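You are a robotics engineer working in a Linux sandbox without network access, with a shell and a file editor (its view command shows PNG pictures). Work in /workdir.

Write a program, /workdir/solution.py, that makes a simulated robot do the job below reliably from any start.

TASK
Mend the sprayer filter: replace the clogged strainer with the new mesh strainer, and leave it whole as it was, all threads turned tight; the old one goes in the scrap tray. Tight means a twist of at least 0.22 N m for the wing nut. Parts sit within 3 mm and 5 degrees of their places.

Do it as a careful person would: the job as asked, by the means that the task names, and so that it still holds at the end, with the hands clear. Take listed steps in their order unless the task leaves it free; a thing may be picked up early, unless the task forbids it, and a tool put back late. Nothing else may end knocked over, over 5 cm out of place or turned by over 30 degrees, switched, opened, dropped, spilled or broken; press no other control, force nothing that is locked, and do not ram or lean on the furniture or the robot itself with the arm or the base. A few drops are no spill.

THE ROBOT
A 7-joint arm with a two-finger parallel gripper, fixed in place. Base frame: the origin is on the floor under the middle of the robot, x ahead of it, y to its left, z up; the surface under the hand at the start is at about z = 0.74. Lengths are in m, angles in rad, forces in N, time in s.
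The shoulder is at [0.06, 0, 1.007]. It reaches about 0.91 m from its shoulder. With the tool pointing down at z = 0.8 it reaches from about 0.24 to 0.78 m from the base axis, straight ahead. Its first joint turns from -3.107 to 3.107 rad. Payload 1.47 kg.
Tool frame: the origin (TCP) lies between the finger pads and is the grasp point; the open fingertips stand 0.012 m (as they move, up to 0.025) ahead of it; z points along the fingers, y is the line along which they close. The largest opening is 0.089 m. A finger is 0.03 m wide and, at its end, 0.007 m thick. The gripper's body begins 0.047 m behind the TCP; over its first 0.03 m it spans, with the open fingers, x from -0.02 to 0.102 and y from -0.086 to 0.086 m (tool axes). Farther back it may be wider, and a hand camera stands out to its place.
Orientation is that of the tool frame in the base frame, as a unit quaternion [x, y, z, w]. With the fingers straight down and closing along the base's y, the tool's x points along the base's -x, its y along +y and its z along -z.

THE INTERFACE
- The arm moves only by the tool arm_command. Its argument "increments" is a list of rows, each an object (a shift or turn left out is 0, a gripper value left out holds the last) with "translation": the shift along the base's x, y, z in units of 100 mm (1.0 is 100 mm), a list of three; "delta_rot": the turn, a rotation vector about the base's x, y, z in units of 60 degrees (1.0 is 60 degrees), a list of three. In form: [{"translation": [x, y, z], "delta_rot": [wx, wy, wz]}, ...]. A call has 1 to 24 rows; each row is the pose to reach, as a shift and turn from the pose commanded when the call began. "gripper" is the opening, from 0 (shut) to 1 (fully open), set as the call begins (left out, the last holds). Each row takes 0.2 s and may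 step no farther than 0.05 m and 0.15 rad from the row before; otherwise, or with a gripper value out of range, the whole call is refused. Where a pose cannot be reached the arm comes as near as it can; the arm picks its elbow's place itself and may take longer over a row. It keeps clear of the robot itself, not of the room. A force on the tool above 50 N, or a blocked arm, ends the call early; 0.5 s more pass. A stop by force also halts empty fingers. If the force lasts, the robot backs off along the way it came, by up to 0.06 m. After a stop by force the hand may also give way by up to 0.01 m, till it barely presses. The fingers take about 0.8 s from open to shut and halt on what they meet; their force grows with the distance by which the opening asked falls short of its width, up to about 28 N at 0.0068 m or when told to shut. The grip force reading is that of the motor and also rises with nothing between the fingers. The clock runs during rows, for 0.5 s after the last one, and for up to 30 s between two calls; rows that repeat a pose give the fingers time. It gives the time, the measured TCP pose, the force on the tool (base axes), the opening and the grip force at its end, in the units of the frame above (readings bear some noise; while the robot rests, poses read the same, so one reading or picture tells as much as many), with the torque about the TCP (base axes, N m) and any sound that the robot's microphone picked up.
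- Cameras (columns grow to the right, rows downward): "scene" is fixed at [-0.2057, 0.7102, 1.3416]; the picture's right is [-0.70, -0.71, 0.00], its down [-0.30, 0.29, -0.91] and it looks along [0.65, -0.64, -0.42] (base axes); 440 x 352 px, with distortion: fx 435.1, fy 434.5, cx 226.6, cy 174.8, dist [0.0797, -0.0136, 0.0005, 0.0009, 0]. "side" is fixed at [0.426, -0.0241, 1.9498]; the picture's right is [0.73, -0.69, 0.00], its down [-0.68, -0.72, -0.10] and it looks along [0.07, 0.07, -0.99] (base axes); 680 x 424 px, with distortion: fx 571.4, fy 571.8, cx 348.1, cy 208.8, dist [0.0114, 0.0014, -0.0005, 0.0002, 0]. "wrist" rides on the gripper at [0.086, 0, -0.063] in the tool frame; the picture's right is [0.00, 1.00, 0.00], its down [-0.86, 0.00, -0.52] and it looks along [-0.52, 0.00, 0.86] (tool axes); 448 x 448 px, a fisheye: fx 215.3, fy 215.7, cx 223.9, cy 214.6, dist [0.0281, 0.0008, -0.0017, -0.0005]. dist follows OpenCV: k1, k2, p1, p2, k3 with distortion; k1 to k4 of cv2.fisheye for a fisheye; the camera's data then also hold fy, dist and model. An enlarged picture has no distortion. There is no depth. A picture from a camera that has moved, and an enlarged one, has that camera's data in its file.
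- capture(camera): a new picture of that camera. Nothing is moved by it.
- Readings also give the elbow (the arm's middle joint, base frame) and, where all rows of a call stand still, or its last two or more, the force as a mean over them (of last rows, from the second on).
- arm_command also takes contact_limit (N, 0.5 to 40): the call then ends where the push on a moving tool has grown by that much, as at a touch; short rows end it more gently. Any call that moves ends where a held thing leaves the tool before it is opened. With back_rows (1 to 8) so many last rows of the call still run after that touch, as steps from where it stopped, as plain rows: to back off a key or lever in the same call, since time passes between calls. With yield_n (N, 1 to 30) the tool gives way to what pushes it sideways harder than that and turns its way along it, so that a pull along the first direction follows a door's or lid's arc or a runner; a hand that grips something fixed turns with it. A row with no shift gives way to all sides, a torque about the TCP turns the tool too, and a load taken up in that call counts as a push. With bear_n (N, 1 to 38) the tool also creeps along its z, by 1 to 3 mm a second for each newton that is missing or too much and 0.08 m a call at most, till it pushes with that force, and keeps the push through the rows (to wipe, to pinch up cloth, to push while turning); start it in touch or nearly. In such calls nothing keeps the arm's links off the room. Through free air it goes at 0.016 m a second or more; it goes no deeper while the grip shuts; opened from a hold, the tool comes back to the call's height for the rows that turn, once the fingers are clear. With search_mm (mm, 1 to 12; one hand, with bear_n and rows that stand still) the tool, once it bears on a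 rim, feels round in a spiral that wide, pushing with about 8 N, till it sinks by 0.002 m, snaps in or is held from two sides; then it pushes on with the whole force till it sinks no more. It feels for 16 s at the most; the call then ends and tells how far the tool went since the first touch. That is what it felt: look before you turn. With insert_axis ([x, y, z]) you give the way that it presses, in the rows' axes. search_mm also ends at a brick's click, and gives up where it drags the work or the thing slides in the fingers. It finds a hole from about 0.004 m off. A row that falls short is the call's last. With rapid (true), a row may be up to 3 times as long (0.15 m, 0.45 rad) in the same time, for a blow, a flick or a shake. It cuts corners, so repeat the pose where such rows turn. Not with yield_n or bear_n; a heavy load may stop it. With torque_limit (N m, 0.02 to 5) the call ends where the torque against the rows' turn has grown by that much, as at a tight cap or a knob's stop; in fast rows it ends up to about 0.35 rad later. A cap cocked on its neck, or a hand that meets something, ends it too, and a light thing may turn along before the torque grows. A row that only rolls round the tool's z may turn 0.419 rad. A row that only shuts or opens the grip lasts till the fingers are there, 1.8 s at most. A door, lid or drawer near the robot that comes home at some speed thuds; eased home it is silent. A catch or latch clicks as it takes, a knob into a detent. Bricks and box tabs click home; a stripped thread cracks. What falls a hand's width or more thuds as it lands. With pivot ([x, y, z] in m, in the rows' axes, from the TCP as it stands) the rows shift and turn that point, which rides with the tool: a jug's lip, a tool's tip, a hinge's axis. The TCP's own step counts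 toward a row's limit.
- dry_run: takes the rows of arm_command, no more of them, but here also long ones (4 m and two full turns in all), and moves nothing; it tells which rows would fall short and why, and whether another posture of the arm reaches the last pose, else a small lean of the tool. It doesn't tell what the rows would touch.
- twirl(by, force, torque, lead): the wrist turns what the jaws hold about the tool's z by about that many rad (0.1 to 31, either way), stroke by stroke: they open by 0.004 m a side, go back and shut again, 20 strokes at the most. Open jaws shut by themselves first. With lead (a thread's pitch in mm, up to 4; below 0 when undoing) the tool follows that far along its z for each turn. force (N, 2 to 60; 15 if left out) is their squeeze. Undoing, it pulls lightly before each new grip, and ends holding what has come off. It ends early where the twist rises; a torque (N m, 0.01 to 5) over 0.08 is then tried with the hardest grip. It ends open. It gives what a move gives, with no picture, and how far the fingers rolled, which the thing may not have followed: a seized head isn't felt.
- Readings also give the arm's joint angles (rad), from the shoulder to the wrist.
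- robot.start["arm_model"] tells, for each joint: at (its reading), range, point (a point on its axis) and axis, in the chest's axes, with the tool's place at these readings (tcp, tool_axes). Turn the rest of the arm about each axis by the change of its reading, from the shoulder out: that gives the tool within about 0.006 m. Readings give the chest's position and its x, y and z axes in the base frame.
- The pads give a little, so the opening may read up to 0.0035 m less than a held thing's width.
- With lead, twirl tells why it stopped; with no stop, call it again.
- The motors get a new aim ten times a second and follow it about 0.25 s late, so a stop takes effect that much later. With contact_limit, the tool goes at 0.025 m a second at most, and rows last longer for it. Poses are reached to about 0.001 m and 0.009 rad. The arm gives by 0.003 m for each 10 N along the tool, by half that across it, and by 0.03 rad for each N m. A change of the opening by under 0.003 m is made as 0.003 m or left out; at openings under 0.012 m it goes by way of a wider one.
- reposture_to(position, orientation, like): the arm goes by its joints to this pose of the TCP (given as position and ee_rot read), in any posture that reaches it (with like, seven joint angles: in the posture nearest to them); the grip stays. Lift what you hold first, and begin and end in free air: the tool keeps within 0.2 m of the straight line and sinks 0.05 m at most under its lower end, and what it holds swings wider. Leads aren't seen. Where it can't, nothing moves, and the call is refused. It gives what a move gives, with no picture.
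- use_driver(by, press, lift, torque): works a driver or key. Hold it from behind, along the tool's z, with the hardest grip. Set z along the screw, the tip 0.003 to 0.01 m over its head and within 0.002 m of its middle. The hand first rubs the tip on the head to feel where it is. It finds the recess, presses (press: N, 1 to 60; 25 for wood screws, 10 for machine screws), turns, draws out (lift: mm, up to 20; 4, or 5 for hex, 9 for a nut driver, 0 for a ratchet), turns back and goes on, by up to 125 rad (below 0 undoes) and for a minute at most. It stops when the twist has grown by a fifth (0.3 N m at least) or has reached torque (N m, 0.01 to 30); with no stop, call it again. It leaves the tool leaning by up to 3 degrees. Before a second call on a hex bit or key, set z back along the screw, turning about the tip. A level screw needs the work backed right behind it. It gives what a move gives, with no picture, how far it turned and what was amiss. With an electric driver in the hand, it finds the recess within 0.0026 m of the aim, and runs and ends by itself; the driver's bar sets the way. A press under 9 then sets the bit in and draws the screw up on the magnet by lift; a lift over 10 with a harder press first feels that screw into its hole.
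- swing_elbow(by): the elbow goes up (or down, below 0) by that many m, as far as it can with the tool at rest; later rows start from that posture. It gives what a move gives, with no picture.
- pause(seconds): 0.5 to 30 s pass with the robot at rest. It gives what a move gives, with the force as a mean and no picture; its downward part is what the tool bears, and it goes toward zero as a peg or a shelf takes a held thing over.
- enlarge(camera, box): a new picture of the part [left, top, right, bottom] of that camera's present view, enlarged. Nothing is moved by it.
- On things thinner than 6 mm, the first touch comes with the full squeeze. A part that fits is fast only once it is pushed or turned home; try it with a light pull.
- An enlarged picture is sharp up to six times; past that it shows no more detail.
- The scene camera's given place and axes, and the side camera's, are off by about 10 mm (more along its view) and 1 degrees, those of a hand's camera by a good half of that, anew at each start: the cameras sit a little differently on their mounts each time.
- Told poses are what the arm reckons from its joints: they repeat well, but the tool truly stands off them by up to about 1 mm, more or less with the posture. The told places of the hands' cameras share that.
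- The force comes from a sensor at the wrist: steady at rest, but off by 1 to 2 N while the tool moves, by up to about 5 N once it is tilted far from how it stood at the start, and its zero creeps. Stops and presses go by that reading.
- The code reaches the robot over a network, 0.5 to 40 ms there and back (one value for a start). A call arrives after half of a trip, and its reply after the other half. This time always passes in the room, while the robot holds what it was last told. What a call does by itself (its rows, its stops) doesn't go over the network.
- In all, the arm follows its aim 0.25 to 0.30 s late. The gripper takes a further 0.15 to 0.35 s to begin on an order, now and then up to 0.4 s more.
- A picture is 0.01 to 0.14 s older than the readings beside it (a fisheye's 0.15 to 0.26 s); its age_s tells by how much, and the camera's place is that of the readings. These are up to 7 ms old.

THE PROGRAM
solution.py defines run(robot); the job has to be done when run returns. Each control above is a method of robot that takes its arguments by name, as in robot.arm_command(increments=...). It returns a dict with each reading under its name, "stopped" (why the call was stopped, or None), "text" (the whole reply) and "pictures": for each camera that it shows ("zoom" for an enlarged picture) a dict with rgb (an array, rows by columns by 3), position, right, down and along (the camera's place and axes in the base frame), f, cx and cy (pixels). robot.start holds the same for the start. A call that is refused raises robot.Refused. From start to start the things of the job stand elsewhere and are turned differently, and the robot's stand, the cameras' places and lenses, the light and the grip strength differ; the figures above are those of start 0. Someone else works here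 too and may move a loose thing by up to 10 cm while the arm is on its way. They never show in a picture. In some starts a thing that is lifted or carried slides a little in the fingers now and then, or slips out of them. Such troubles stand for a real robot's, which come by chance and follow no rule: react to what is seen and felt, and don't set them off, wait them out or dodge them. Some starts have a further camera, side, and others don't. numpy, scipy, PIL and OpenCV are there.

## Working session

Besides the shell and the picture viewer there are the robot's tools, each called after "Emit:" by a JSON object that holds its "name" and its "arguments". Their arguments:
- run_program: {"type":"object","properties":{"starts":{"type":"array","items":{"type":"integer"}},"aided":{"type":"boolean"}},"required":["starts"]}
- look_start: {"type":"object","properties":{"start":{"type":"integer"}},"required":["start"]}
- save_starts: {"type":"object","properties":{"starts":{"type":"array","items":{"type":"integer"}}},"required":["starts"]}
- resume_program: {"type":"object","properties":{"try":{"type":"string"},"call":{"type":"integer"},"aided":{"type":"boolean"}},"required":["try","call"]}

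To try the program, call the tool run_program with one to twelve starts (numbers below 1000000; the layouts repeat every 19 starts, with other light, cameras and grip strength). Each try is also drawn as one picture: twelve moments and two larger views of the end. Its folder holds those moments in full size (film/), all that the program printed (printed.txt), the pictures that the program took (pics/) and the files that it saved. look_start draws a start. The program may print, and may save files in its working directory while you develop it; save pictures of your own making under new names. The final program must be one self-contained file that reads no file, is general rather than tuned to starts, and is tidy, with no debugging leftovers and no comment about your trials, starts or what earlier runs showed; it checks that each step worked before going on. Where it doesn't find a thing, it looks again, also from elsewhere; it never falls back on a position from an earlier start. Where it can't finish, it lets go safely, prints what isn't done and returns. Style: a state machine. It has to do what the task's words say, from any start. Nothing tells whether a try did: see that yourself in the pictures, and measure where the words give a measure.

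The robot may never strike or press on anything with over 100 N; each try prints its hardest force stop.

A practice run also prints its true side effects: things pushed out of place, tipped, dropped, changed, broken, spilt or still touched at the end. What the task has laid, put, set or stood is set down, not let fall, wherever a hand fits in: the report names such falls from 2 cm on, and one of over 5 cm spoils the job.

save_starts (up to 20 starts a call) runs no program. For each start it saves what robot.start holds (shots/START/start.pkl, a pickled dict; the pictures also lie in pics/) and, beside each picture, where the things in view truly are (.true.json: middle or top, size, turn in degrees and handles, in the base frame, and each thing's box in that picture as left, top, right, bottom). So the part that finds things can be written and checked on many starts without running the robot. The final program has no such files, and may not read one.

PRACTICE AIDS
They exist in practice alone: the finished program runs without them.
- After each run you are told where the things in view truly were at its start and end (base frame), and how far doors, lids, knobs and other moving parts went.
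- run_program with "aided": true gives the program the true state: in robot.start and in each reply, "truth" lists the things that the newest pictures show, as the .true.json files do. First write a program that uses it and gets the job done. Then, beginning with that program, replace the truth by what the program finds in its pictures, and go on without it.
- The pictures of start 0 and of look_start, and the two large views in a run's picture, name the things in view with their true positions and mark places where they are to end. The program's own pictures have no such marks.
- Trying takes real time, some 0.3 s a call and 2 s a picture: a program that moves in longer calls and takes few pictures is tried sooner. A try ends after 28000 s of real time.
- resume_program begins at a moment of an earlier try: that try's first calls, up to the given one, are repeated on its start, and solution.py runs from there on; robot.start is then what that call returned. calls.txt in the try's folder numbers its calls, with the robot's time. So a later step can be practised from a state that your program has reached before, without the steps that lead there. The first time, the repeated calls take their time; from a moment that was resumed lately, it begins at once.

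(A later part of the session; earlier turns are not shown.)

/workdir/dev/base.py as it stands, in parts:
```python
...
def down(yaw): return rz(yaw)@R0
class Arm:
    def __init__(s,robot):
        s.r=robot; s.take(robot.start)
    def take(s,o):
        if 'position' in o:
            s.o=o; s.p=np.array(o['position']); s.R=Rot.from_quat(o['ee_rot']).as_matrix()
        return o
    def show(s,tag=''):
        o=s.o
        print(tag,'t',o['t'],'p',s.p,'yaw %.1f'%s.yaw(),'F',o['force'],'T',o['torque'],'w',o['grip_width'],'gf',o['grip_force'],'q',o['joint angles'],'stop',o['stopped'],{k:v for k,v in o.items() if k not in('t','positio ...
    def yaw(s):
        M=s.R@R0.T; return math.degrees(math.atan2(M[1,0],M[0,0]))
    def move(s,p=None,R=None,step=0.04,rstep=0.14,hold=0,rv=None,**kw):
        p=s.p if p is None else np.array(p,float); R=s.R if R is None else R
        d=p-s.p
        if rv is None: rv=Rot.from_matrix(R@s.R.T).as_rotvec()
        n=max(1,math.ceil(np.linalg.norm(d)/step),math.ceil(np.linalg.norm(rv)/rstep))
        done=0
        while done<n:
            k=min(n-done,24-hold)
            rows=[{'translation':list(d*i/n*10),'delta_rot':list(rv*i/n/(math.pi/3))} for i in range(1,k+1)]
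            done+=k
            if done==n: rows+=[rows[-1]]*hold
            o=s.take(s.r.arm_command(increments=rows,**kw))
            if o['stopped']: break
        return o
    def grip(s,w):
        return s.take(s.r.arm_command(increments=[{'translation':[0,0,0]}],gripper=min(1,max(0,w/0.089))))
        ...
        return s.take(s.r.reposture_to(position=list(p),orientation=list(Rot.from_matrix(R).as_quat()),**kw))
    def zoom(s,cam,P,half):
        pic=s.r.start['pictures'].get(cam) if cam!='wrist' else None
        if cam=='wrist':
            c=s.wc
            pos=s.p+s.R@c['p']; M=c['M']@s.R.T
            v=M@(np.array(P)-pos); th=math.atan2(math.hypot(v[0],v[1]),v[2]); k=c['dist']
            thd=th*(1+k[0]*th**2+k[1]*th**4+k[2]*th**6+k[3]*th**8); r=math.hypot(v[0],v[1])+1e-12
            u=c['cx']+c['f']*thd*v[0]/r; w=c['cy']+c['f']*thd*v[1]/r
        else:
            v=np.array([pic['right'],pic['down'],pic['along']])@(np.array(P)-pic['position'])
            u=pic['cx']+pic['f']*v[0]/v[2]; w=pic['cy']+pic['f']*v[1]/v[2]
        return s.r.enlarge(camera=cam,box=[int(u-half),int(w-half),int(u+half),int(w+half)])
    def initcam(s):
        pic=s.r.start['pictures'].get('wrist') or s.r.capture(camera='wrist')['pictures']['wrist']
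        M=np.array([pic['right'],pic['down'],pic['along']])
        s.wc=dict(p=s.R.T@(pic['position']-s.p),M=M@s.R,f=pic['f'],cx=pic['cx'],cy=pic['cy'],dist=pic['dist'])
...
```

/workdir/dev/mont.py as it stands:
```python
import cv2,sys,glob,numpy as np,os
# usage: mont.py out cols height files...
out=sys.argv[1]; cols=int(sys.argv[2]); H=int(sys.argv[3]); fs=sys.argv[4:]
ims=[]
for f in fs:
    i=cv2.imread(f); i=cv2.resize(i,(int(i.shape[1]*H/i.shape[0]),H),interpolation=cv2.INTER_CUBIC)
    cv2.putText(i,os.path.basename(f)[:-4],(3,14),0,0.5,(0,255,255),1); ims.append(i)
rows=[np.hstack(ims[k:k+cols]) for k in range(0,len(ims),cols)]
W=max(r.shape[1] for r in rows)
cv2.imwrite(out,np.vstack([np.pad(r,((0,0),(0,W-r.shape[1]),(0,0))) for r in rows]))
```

View /workdir/dev/a.png

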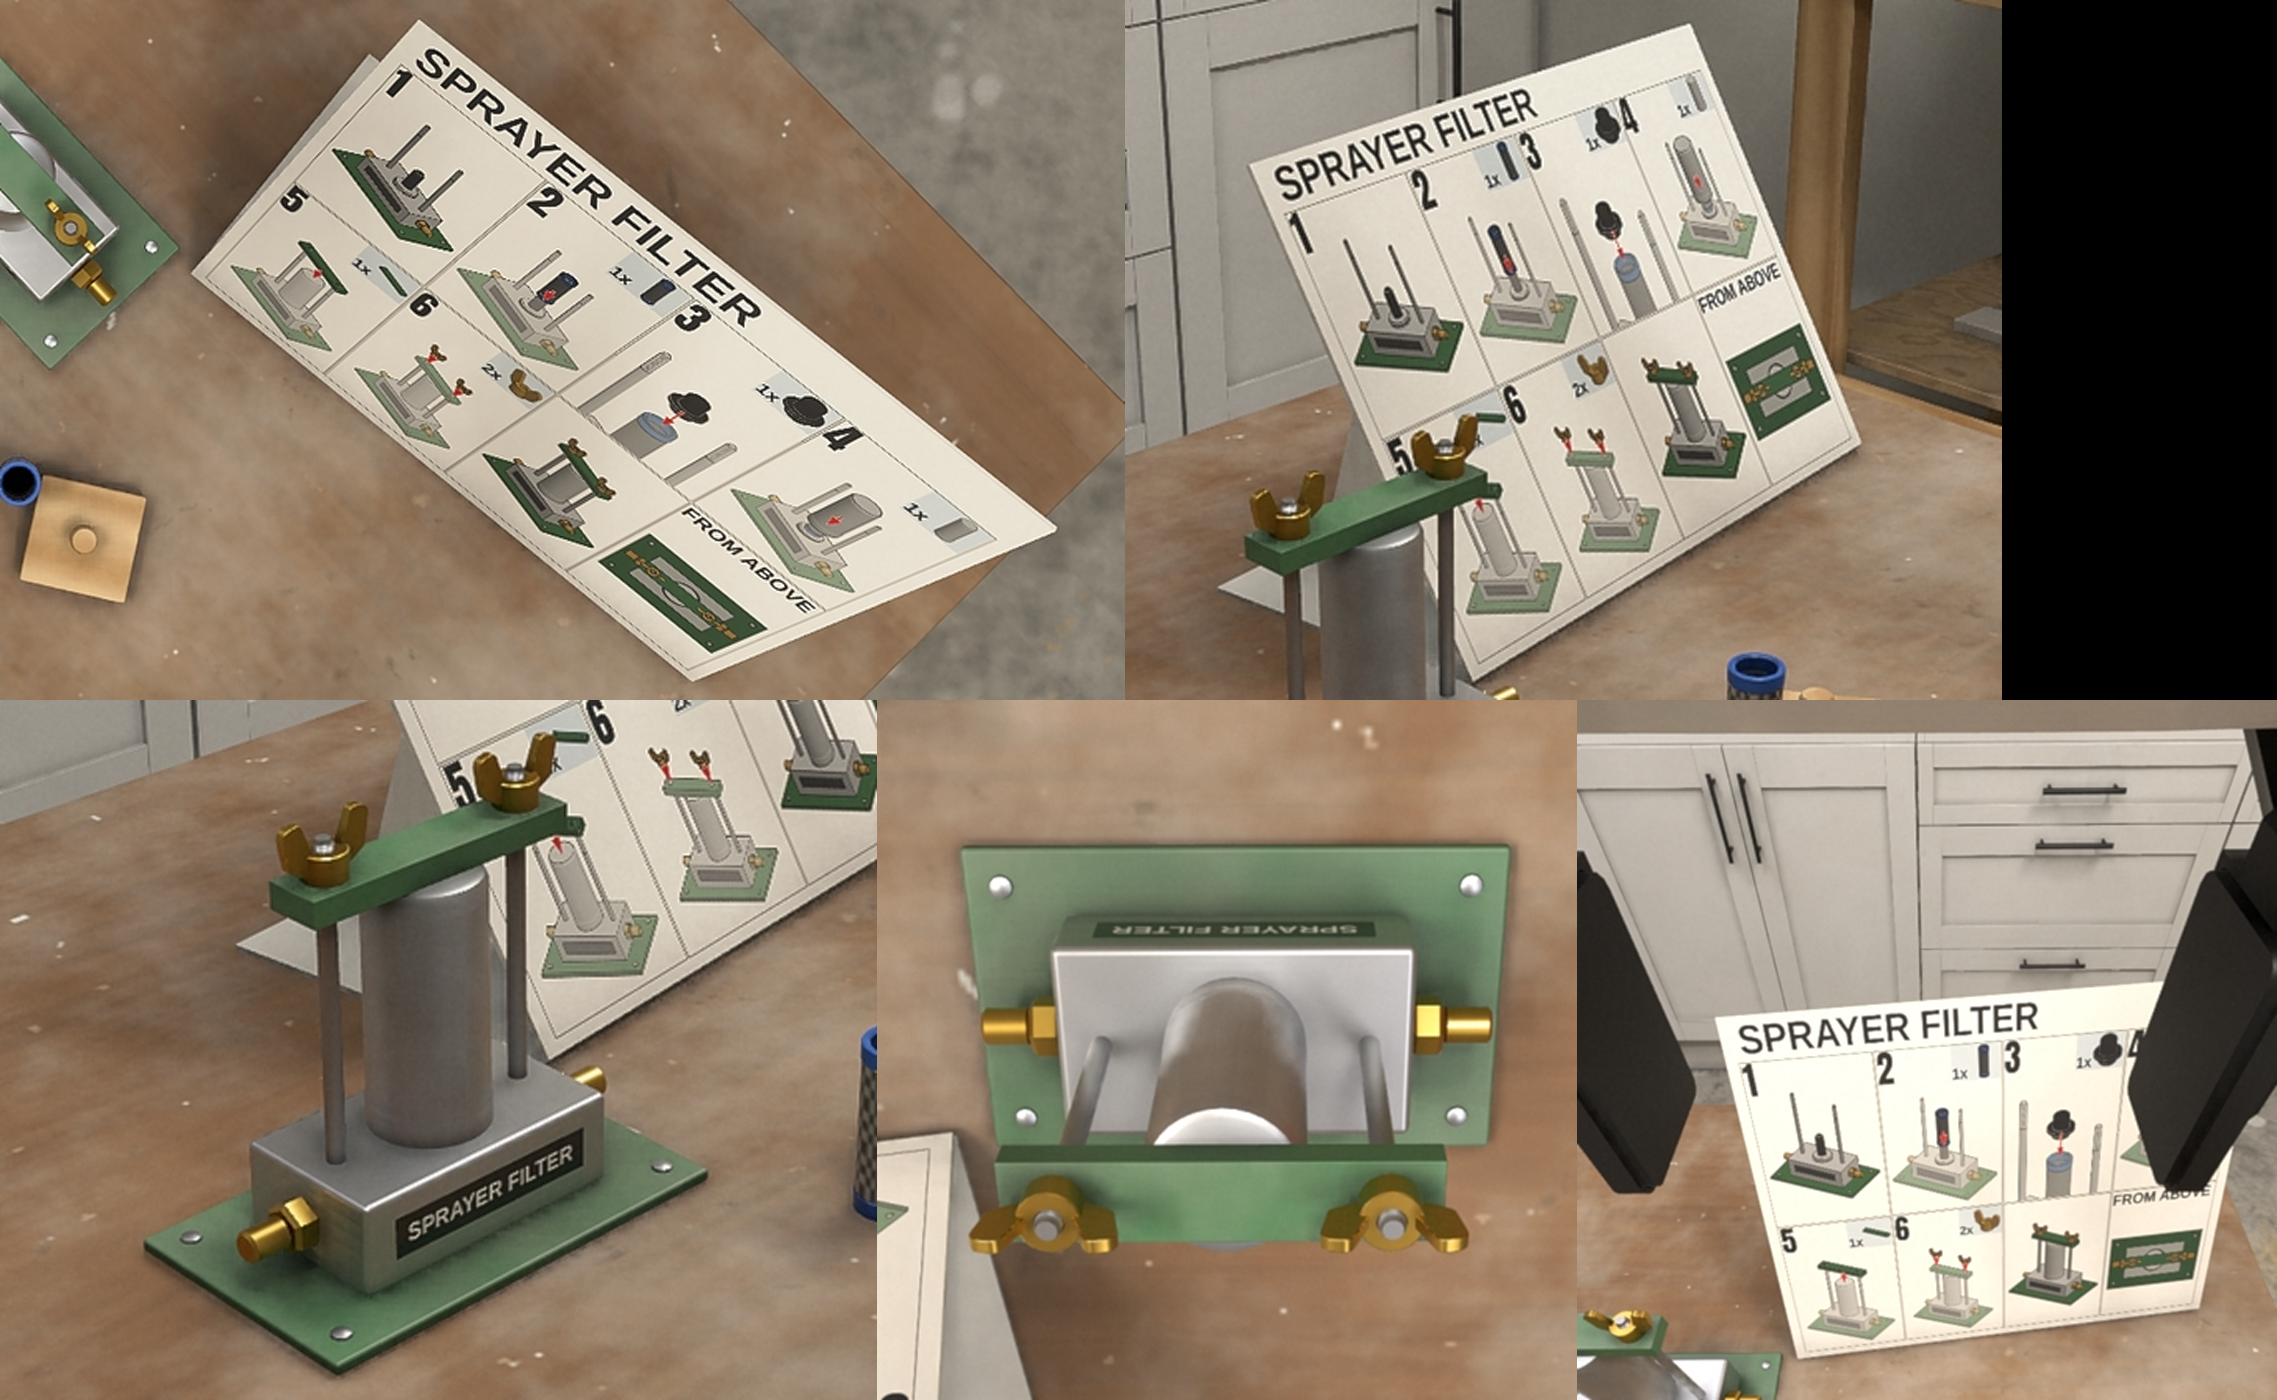

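```bash
cd /workdir; d=$(ls -d runs/* | tail -1); grep -v "^    {" $d/printed.txt | cut -c1-420; cat $d/calls.txt; python3 dev/mont.py dev/a.png 4 400 $(ls $d/pics/*.png | grep -v /000_)
```

```text
{'p': array([ 0.0858,  0.0007, -0.0625]), 'M': array([[-0.0002,  1.    , -0.0016],
       [-0.8559, -0.001 , -0.5171],
       [-0.5171,  0.0012,  0.8559]]), 'f': 215.3, 'cx': 223.9, 'cy': 214.6, 'dist': array([ 0.0281,  0.0008, -0.0017, -0.0005])}
post t 5.5 p [0.5204 0.1181 1.0499] yaw 89.9 F [0.1, 0.0, 0.4] T [0.0, 0.01, 0.01] w 0.0888 gf 0.0 q [0.464, -0.014, -0.209, 1.819, -0.005, 1.339, 1.827] stop None {}
t: 5.5
position: [0.5204, 0.1181, 1.0499]
ee_rot: [-0.707, 0.708, -0.001, -0.001]
force: [0.1, 0.0, 0.4]
torque: [0.0, 0.01, 0.01]
grip_width: 0.0888
grip_force: 0.0
joint angles: [0.464, -0.014, -0.209, 1.819, -0.005, 1.339, 1.827]
elbow: [0.1072, 0.0111, 1.3009]
chest position: [0.0, -0.0, 1.0069]
chest axes: [[1.0, 0.0, 0.0], [0.0, 1.0, 0.0], [0.0, 0.0, 1.0]]
g t 7.1 p [0.52   0.1183 1.0499] yaw 90.0 F [0.1, 0.2, 0.2] T [-0.03, 0.01, 0.01] w 0.03 gf 0.0 q [0.464, -0.016, -0.209, 1.82, -0.005, 1.337, 1.827] stop None {'mean force': [-0.08, 0.23, 0.19], "joints allow a turn about the tool's z of": [1.222, -4.887]}
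 t 8.0 p [0.5203 0.1178 0.9808] yaw 90.0 F [-0.1, 0.1, 0.6] T [-0.01, -0.02, 0.01] w 0.03 gf 0.0 q [0.456, 0.01, -0.204, 1.988, 0.0, 1.143, 1.822] stop None {"joints allow a turn about the tool's z of": [1.222, -4.887]}
 t 10.3 p [0.5201 0.1181 0.9372] yaw 90.0 F [0.1, 0.2, 0.1] T [-0.03, 0.02, 0.0] w 0.03 gf 0.1 q [0.45, 0.049, -0.201, 2.072, 0.009, 1.021, 1.815] stop None {"joints allow a turn about the tool's z of": [1.222, -4.887]}
shut t 11.4 p [0.5201 0.118  0.9371] yaw 90.0 F [1.0, 0.3, 0.1] T [-0.02, 0.13, -0.03] w 0.0189 gf 27.9 q [0.45, 0.051, -0.201, 2.073, 0.009, 1.021, 1.815] stop None {'mean force': [0.33, 0.17, 0.17], "joints allow a turn about the tool's z of": [1.222, -4.887]}
twirl t 22.1 p [0.52   0.1182 0.9377] yaw -90.0 F [0.1, 0.1, 0.0] T [0.0, 0.03, 0.0] w 0.0288 gf 0.1 q [0.344, 0.045, -0.094, 2.077, 0.007, 1.016, -1.325] stop None {'mean force': [0.02, 0.01, -0.07], 'fingers rolled': -3.142, 'strokes': 2}
t: 22.1
position: [0.52, 0.1182, 0.9377]
ee_rot: [0.707, 0.707, 0.002, 0.001]
force: [0.1, 0.1, 0.0]
mean force: [0.02, 0.01, -0.07]
torque: [0.0, 0.03, 0.0]
grip_width: 0.0288
grip_force: 0.1
joint angles: [0.344, 0.045, -0.094, 2.077, 0.007, 1.016, -1.325]
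elbow: [0.1231, 0.017, 1.297]
chest position: [0.0, -0.0, 1.0069]
chest axes: [[1.0, 0.0, 0.0], [0.0, 1.0, 0.0], [0.0, 0.0, 1.0]]
fingers rolled: -3.142
strokes: 2
twirl t 82.5 p [0.5198 0.1176 0.9404] yaw -122.6 F [0.0, 0.1, -0.2] T [0.01, 0.01, 0.0] w 0.0288 gf 0.0 q [0.192, 0.037, 0.059, 2.08, 0.0, 1.014, -0.75] stop None {'mean force': [0.11, -0.05, -0.18], 'fingers rolled': -12.008, 'strokes': 5}
t: 82.5
position: [0.5198, 0.1176, 0.9404]
ee_rot: [0.877, 0.48, 0.005, 0.0]
force: [0.0, 0.1, -0.2]
mean force: [0.11, -0.05, -0.18]
torque: [0.01, 0.01, 0.0]
grip_width: 0.0288
grip_force: 0.0
joint angles: [0.192, 0.037, 0.059, 2.08, 0.0, 1.014, -0.75]
elbow: [0.1211, 0.015, 1.2978]
chest position: [0.0, -0.0, 1.0069]
chest axes: [[1.0, 0.0, 0.0], [0.0, 1.0, 0.0], [0.0, 0.0, 1.0]]
fingers rolled: -12.008
strokes: 5
1 5.5 s reposture_to
2 5.5 s enlarge
3 5.5 s enlarge
4 7.1 s arm_command
5 7.1 s enlarge
6 8.0 s arm_command
7 8.0 s capture
8 8.1 s enlarge
9 10.3 s arm_command
10 10.3 s enlarge
11 10.3 s enlarge
12 11.4 s arm_command
13 11.5 s enlarge
14 11.5 s enlarge
15 22.1 s twirl
16 22.1 s enlarge
17 82.5 s twirl
18 82.5 s enlarge
```

View /workdir/dev/a.png

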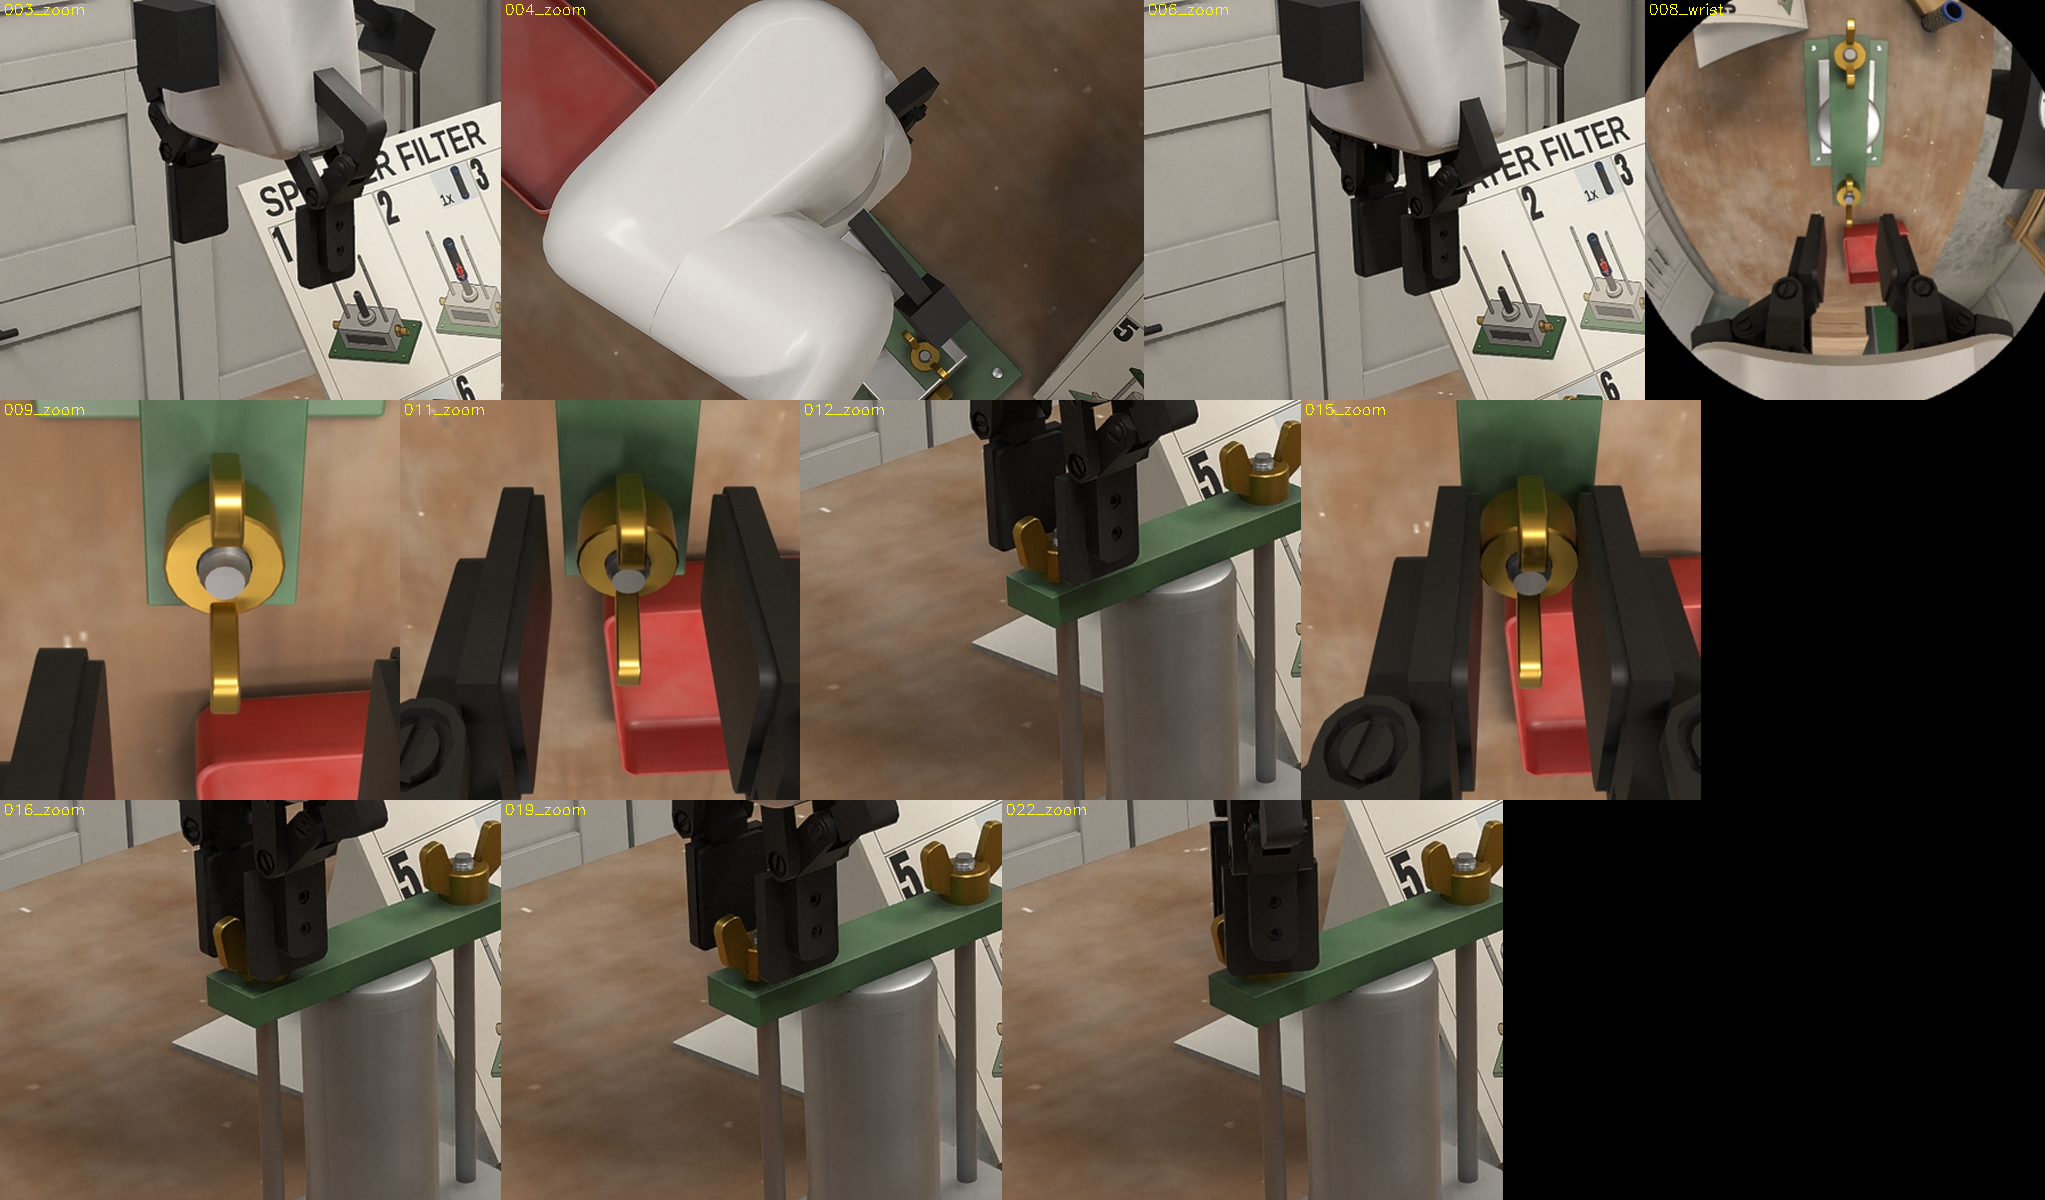

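```bash
cd /workdir; cat > dev/e1.py <<'EOF'
def nutz(o):
    return [(t['centre'],t['yaw'],t['tilt'],t['foot_top_z']) for t in o.get('truth',[]) if t['name']=='wing nut']
def run(robot):
    a=Arm(robot); a.initcam()
    n=np.array([0.52,0.118,0.919])
    z=0.937
    for k in range(30):
        z+=0.000625
        o=a.move([0.52,0.118,z],rv=np.array([0,0,math.pi]),rstep=0.4); a.show('turn %d'%k)
        o=a.move([0.52,0.118,z+0.003]); a.show('  pull')
        if a.o['force'][2]>-3: break
        o=a.move([0.52,0.118,z])
        a.grip(0.05)
        a.move([0.52,0.118,z],rv=np.array([0,0,-math.pi]),rstep=0.4)
        if k%3==0: print(nutz(a.zoom('wrist',n+[0,0,z-0.937],65)))
        a.grip(0)
    print(nutz(a.zoom('wrist',n+[0,0,z-0.937],65)))
EOF
cat dev/base.py dev/e1.py > solution.py
```

```text
(no output)
```

Emit:
{"name": "resume_program", "arguments": {"try": "003_start0", "call": 12, "aided": true}}

```text
start 0: the program ran to its end; ended at 24 s after 11 calls; force stops 1, the hardest at 50 N; side effects: sf nut0 is still touched; picture: runs/004_start0/film.png
truly, at the start (base frame, m): mesh strainer middle [0.397, -0.067, 0.778], turned -146.0 degrees; filter housing middle [0.52, 0.07, 0.84], turned -90.0 degrees; clamp bar middle [0.52, 0.07, 0.9], turned -90.0 degrees; wing nut middle [0.52, 0.118, 0.919], turned -90.0 degrees; wing nut middle [0.52, 0.022, 0.919], turned -90.0 degrees; scrap tray top [0.455, 0.379, 0.744], turned -85.0 degrees
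truly, at the end (base frame, m): mesh strainer middle [0.397, -0.067, 0.778], turned -146.0 degrees; filter housing middle [0.52, 0.07, 0.84], turned -90.0 degrees; clamp bar middle [0.52, 0.07, 0.9], turned -90.0 degrees; wing nut middle [0.52, 0.118, 0.92], turned -90.0 degrees; wing nut middle [0.52, 0.022, 0.919], turned -90.0 degrees; scrap tray top [0.455, 0.379, 0.744], turned -85.0 degrees; scrap tray middle [0.455, 0.379, 0.76], turned -85.0 degrees; peg block middle [0.401, -0.124, 0.758], turned -56.0 degrees; leaflet middle [0.696, -0.242, 0.873], turned -82.0 degrees
turn 0 t 13.6 p [0.52   0.1182 0.9376] yaw -90.0 F [-0.2, 0.1, 0.4] T [-0.02, -0.02, -0.03] w 0.0189 gf 28.1 q [0.344, 0.047, -0.096, 2.073, 0.009, 1.021, -1.326] stop None {"joints allow a turn about the tool's z of": [4.363, -1.745]}
  pull t 14.3 p [0.52   0.1182 0.9376] yaw -89.8 F [4.7, 2.0, -6.0] T [0.01, -0.06, -0.02] w 0.0189 gf 28.3 q [0.344, 0.045, -0.096, 2.075, 0.009, 1.019, -1.33] stop None {"joints allow a turn about the tool's z of": [4.363, -1.745]}
[([0.52, 0.118, 0.919], 90.0, 0, [0.907, 0.932]), ([0.52, 0.022, 0.919], -90.0, 0, [0.906, 0.931])]
turn 1 t 23.0 p [0.5201 0.1183 0.9472] yaw -90.4 F [-5.9, -1.1, 17.3] T [-0.09, 0.13, -0.04] w 0.0045 gf 26.1 q [0.286, 0.035, -0.037, 2.063, 0.005, 1.038, -1.316] stop None {"joints allow a turn about the tool's z of": [4.363, -1.745], 'stops so far': '1, the hardest at 50 N'}
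  pull t 23.8 p [0.52   0.1182 0.9467] yaw -90.3 F [-8.4, -1.2, 25.2] T [-0.06, 0.19, -0.04] w 0.0045 gf 26.1 q [0.284, 0.031, -0.037, 2.07, 0.007, 1.028, -1.319] stop None {"joints allow a turn about the tool's z of": [4.363, -1.745], 'stops so far': '1, the hardest at 50 N'}
[([0.52, 0.118, 0.92], -90.0, 0, [0.907, 0.933]), ([0.52, 0.022, 0.919], -90.0, 0, [0.906, 0.931])]
```

```bash
cd /workdir; d=$(ls -d runs/* | tail -1); cut -c1-230 $d/printed.txt
```

```text
turn 0 t 13.6 p [0.52   0.1182 0.9376] yaw -90.0 F [-0.2, 0.1, 0.4] T [-0.02, -0.02, -0.03] w 0.0189 gf 28.1 q [0.344, 0.047, -0.096, 2.073, 0.009, 1.021, -1.326] stop None {"joints allow a turn about the tool's z of": [4.363, -1.
  pull t 14.3 p [0.52   0.1182 0.9376] yaw -89.8 F [4.7, 2.0, -6.0] T [0.01, -0.06, -0.02] w 0.0189 gf 28.3 q [0.344, 0.045, -0.096, 2.075, 0.009, 1.019, -1.33] stop None {"joints allow a turn about the tool's z of": [4.363, -1.74
[([0.52, 0.118, 0.919], 90.0, 0, [0.907, 0.932]), ([0.52, 0.022, 0.919], -90.0, 0, [0.906, 0.931])]
turn 1 t 23.0 p [0.5201 0.1183 0.9472] yaw -90.4 F [-5.9, -1.1, 17.3] T [-0.09, 0.13, -0.04] w 0.0045 gf 26.1 q [0.286, 0.035, -0.037, 2.063, 0.005, 1.038, -1.316] stop None {"joints allow a turn about the tool's z of": [4.363, -1
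  pull t 23.8 p [0.52   0.1182 0.9467] yaw -90.3 F [-8.4, -1.2, 25.2] T [-0.06, 0.19, -0.04] w 0.0045 gf 26.1 q [0.284, 0.031, -0.037, 2.07, 0.007, 1.028, -1.319] stop None {"joints allow a turn about the tool's z of": [4.363, -1.
[([0.52, 0.118, 0.92], -90.0, 0, [0.907, 0.933]), ([0.52, 0.022, 0.919], -90.0, 0, [0.906, 0.931])]
```

```bash
cd /workdir; d=$(ls -d runs/* | tail -1); cat $d/calls.txt; ls $d/pics $d/film;  python3 dev/mont.py dev/a.png 4 400 $(ls $d/pics/*.png | tail -2) $d/film/0[68]* $d/film/1*
```

```text
1 5.5 s reposture_to
2 5.5 s enlarge
3 5.5 s enlarge
4 7.1 s arm_command
5 7.1 s enlarge
6 8.0 s arm_command
7 8.0 s capture
8 8.1 s enlarge
9 10.3 s arm_command
10 10.3 s enlarge
11 10.3 s enlarge
12 11.4 s arm_command
13 11.5 s capture
14 13.6 s arm_command
15 14.3 s arm_command
16 15.1 s arm_command
17 16.6 s arm_command
18 18.7 s arm_command
19 18.8 s enlarge
20 20.9 s arm_command
21 23.0 s arm_command
22 23.8 s arm_command
23 23.8 s enlarge
runs/004_start0/film:
00_0s.png
01_0s.png
02_6s.png
03_6s.png
04_11s.png
05_11s.png
06_17s.png
07_17s.png
08_23s.png
09_23s.png
10_24s.png
11_24s.png

runs/004_start0/pics:
016_wrist.json
016_wrist.png
023_zoom.json
023_zoom.png
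028_zoom.json
028_zoom.png
```

View /workdir/dev/a.png

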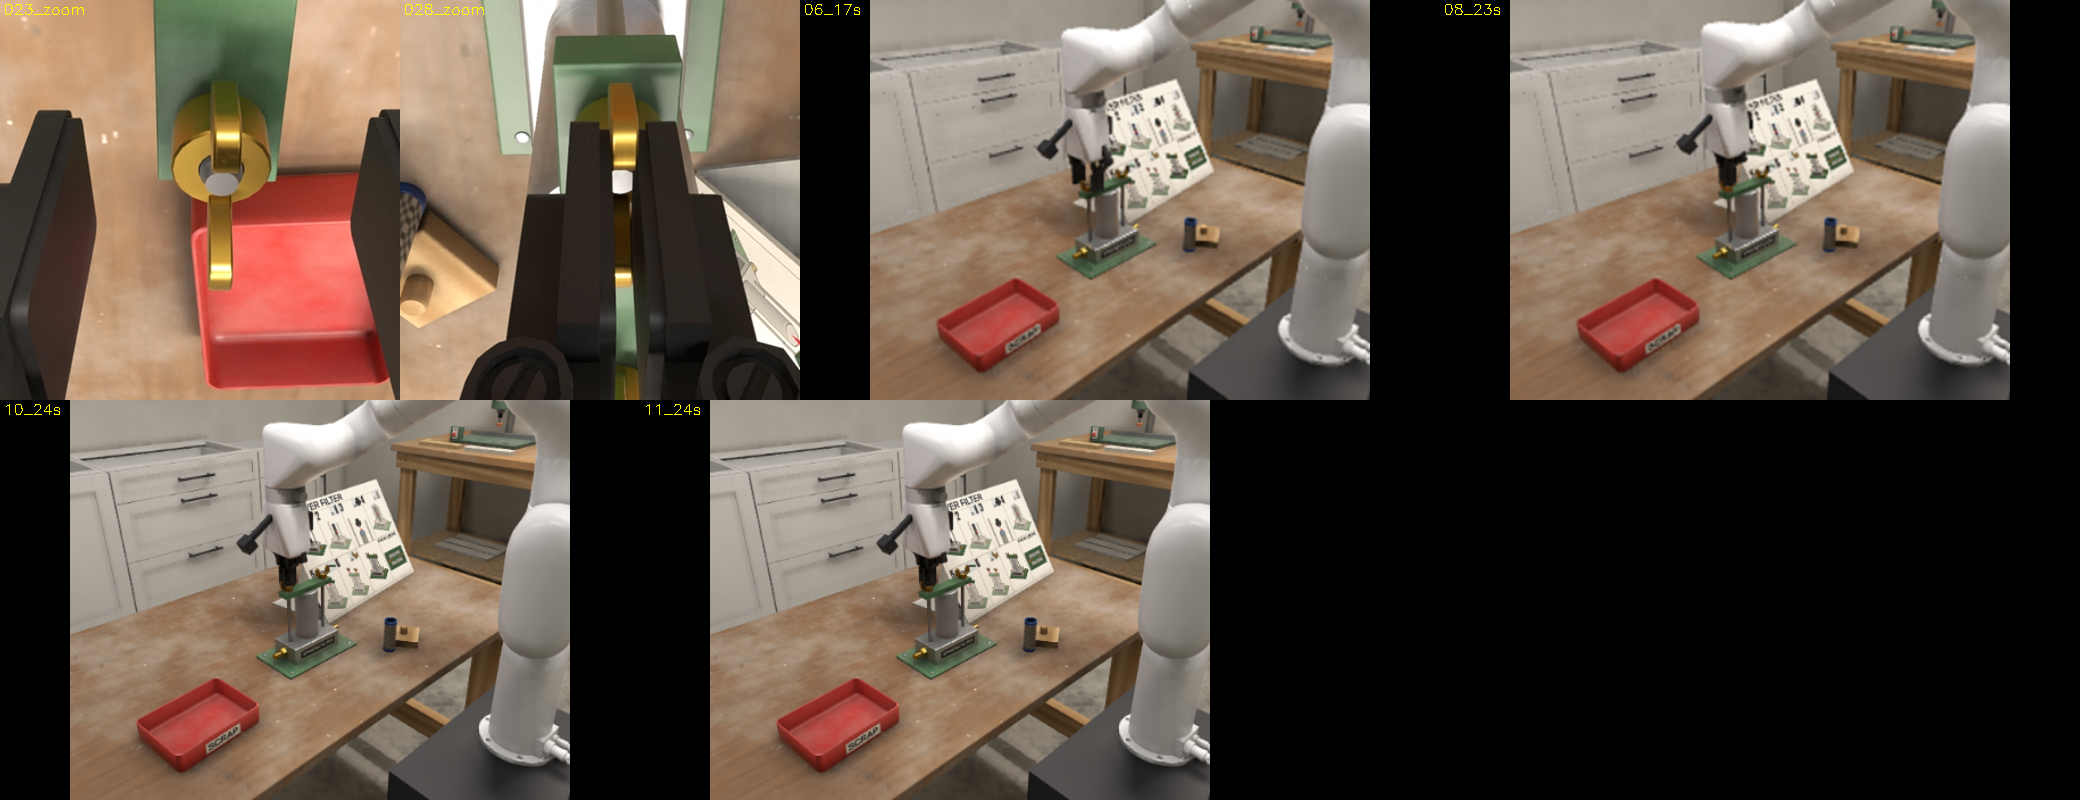

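```bash
cd /workdir; python3 - <<'EOF'
s=open('dev/base.py').read()
s=s.replace("s.r=robot; s.take(robot.start)","s.r=robot; s.take(robot.start); s.cp=s.p.copy(); s.cR=s.R.copy(); s.verbose=True")
a=s.index("    def move(s"); b=s.index("    def zoom(s")
s=s[:a]+'''    def sync(s): s.cp=s.p.copy(); s.cR=s.R.copy()
    def move(s,p=None,R=None,step=0.04,rstep=0.14,hold=0,rv=None,**kw):
        p=s.cp if p is None else np.array(p,float); R=s.cR if R is None else R
        d=p-s.cp
        if rv is None: rv=Rot.from_matrix(R@s.cR.T).as_rotvec()
        else: R=Rot.from_rotvec(rv).as_matrix()@s.cR
        n=max(1,math.ceil(np.linalg.norm(d)/step),math.ceil(np.linalg.norm(rv)/rstep))
        done=0
        while done<n:
            k=min(n-done,24-hold)
            rows=[{'translation':list(d*i/n*10),'delta_rot':list(rv*i/n/(math.pi/3))} for i in range(1,k+1)]
            done+=k
            if done==n: rows+=[rows[-1]]*hold
            o=s.take(s.r.arm_command(increments=rows,**kw))
            if o['stopped']: break
        s.cp=p.copy(); s.cR=R.copy()
        if o['stopped'] or 'bear_n' in kw or 'yield_n' in kw: s.sync()
        if s.verbose: s.show('move %s %s'%(p,kw))
        return o
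    def grip(s,w):
        o=s.take(s.r.arm_command(increments=[{'translation':[0,0,0]}],gripper=min(1,max(0,w/0.0888))))
        if o['stopped']: s.sync()
        if s.verbose: s.show('grip %.4f'%w)
        return o
    def posture(s,p,R,like=None):
        kw={} if like is None else {'like':list(like)}
        o=s.take(s.r.reposture_to(position=list(p),orientation=list(Rot.from_matrix(R).as_quat()),**kw))
        s.cp=np.array(p,float); s.cR=R.copy()
        if s.verbose: s.show('posture')
        return o
'''+s[b:]
s=s.replace("""'q',o['joint angles'],'stop',o['stopped'],""","""'q7',o['joint angles'][6],'stop',o['stopped'],""").replace("""'chest axes','arm_model')""","""'chest axes','arm_model',"joints allow a turn about the tool's z of")""")
open('dev/base.py','w').write(s)
EOF
cat > dev/e1.py <<'EOF'
def run(robot):
    a=Arm(robot); a.initcam()
    a.posture([0.45,0.23,1.0],down(math.radians(90)),like=[0.4,0,0,1.5,0,1.5,1.8])
    a.move([0.42,0.23,0.78])
    for w in [0.0888,0.07,0.051,0.04,0.028,0.019,0.0]:
        a.grip(w)
        a.move([0.42,0.23,0.74],step=0.002 if w>0.02 else 0.01,contact_limit=3)
        a.move(hold=2)
        a.move([0.42,0.23,0.775])
    a.move([0.42,0.23,0.74],step=0.001,contact_limit=10)
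    a.move(hold=2)
    for k in range(4): a.move(a.cp+[0,0,-0.001],hold=2)
    for k in range(10): a.move(a.cp+[0,0,0.001],hold=2)
    a.move([0.42,0.23,0.80])
    for k in range(6): a.move(a.cp+[0.0005,0,0],hold=1)
    for k in range(6): a.move(a.cp+[-0.0005,0,0],hold=1)
EOF
cat dev/base.py dev/e1.py > solution.py
```

```text
(no output)
```

Emit:
{"name": "run_program", "arguments": {"starts": [0]}}

```text
start 0: the program ran to its end; ended at 77 s after 59 calls; force stops 0; side effects: none; picture: runs/005_start0/film.png
truly, at the start (base frame, m): mesh strainer middle [0.397, -0.067, 0.778], turned -146.0 degrees; filter housing middle [0.52, 0.07, 0.84], turned -90.0 degrees; clamp bar middle [0.52, 0.07, 0.9], turned -90.0 degrees; wing nut middle [0.52, 0.118, 0.919], turned -90.0 degrees; wing nut middle [0.52, 0.022, 0.919], turned -90.0 degrees; scrap tray top [0.455, 0.379, 0.744], turned -85.0 degrees
truly, at the end (base frame, m): mesh strainer middle [0.397, -0.067, 0.778], turned -146.0 degrees; filter housing middle [0.52, 0.07, 0.84], turned -90.0 degrees; clamp bar middle [0.52, 0.07, 0.9], turned -90.0 degrees; wing nut middle [0.52, 0.118, 0.919], turned -90.0 degrees; wing nut middle [0.52, 0.022, 0.919], turned -90.0 degrees; scrap tray top [0.455, 0.379, 0.744], turned -85.0 degrees; scrap tray middle [0.455, 0.379, 0.76], turned -85.0 degrees; peg block middle [0.401, -0.124, 0.758], turned -56.0 degrees
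173 stop None {'mean force': [0.04, 0.24, -0.16]}
move [0.4201 0.2295 0.7683] {} t 62.4 p [0.42   0.2296 0.7682] yaw 89.8 F [0.0, 0.3, -0.3] T [-0.04, -0.01, 0.0] w 0.0 gf 22.5 q7 2.173 stop None {'mean force': [-0.07, 0.27, -0.24]}
move [0.4201 0.2295 0.7693] {} t 63.5 p [0.4199 0.2294 0.769 ] yaw 89.8 F [0.0, 0.0, -0.4] T [0.0, 0.01, 0.01] w 0.0 gf 23.0 q7 2.173 stop None {'mean force': [0.02, 0.02, -0.36]}
move [0.4201 0.2295 0.7703] {} t 64.6 p [0.42   0.2294 0.7701] yaw 89.8 F [0.0, 0.2, -0.3] T [-0.02, -0.01, 0.0] w 0.0 gf 22.5 q7 2.173 stop None {'mean force': [0.05, 0.16, -0.28]}
move [0.42 0.23 0.8 ] {} t 65.3 p [0.4195 0.2299 0.7992] yaw 90.0 F [0.0, 0.0, -0.2] T [0.0, 0.01, 0.0] w 0.0 gf 22.8 q7 2.162 stop None {}
move [0.4205 0.23   0.8   ] {} t 66.3 p [0.42   0.2299 0.7997] yaw 89.8 F [-0.1, 0.1, -0.4] T [0.0, -0.01, 0.0] w 0.0 gf 22.8 q7 2.161 stop None {}
move [0.421 0.23  0.8  ] {} t 67.2 p [0.421  0.2309 0.7996] yaw 89.8 F [-0.2, 0.2, -0.3] T [-0.02, -0.02, 0.0] w 0.0 gf 22.9 q7 2.162 stop None {}
move [0.4215 0.23   0.8   ] {} t 68.1 p [0.4209 0.2309 0.7995] yaw 89.8 F [-0.2, 0.2, -0.3] T [-0.02, -0.03, 0.0] w 0.0 gf 22.4 q7 2.162 stop None {}
move [0.422 0.23  0.8  ] {} t 69.1 p [0.4219 0.2301 0.7995] yaw 89.8 F [-0.2, 0.3, -0.3] T [-0.03, -0.02, 0.01] w 0.0 gf 22.3 q7 2.161 stop None {}
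move [0.4225 0.23   0.8   ] {} t 70.0 p [0.4224 0.231  0.7994] yaw 90.0 F [-0.1, 0.1, -0.1] T [0.0, -0.01, 0.01] w 0.0 gf 22.5 q7 2.161 stop None {}
move [0.423 0.23  0.8  ] {} t 70.9 p [0.4233 0.2302 0.7997] yaw 89.8 F [-0.1, 0.2, 0.1] T [-0.02, 0.0, 0.0] w 0.0 gf 23.0 q7 2.159 stop None {}
move [0.4225 0.23   0.8   ] {} t 71.9 p [0.4222 0.2308 0.7994] yaw 90.0 F [-0.2, 0.1, 0.0] T [-0.02, -0.02, 0.01] w 0.0 gf 23.0 q7 2.161 stop None {}
move [0.422 0.23  0.8  ] {} t 72.8 p [0.4216 0.2301 0.7995] yaw 89.8 F [-0.1, 0.2, 0.0] T [-0.01, -0.01, 0.01] w 0.0 gf 23.0 q7 2.161 stop None {}
move [0.4215 0.23   0.8   ] {} t 73.7 p [0.4216 0.2302 0.7994] yaw 89.8 F [0.0, 0.3, 0.1] T [-0.03, 0.0, 0.0] w 0.0 gf 22.4 q7 2.161 stop None {}
move [0.421 0.23  0.8  ] {} t 74.7 p [0.4216 0.2302 0.7995] yaw 89.8 F [-0.1, 0.2, 0.0] T [-0.02, -0.01, 0.0] w 0.0 gf 22.6 q7 2.161 stop None {}
move [0.4205 0.23   0.8   ] {} t 75.6 p [0.4201 0.2302 0.7996] yaw 89.8 F [0.1, 0.4, 0.1] T [-0.05, 0.02, 0.0] w 0.0 gf 22.5 q7 2.162 stop None {}
move [0.42 0.23 0.8 ] {} t 76.5 p [0.4202 0.2302 0.7996] yaw 89.8 F [-0.1, 0.3, 0.2] T [-0.04, -0.01, 0.0] w 0.0 gf 22.5 q7 2.162 stop None {}
```

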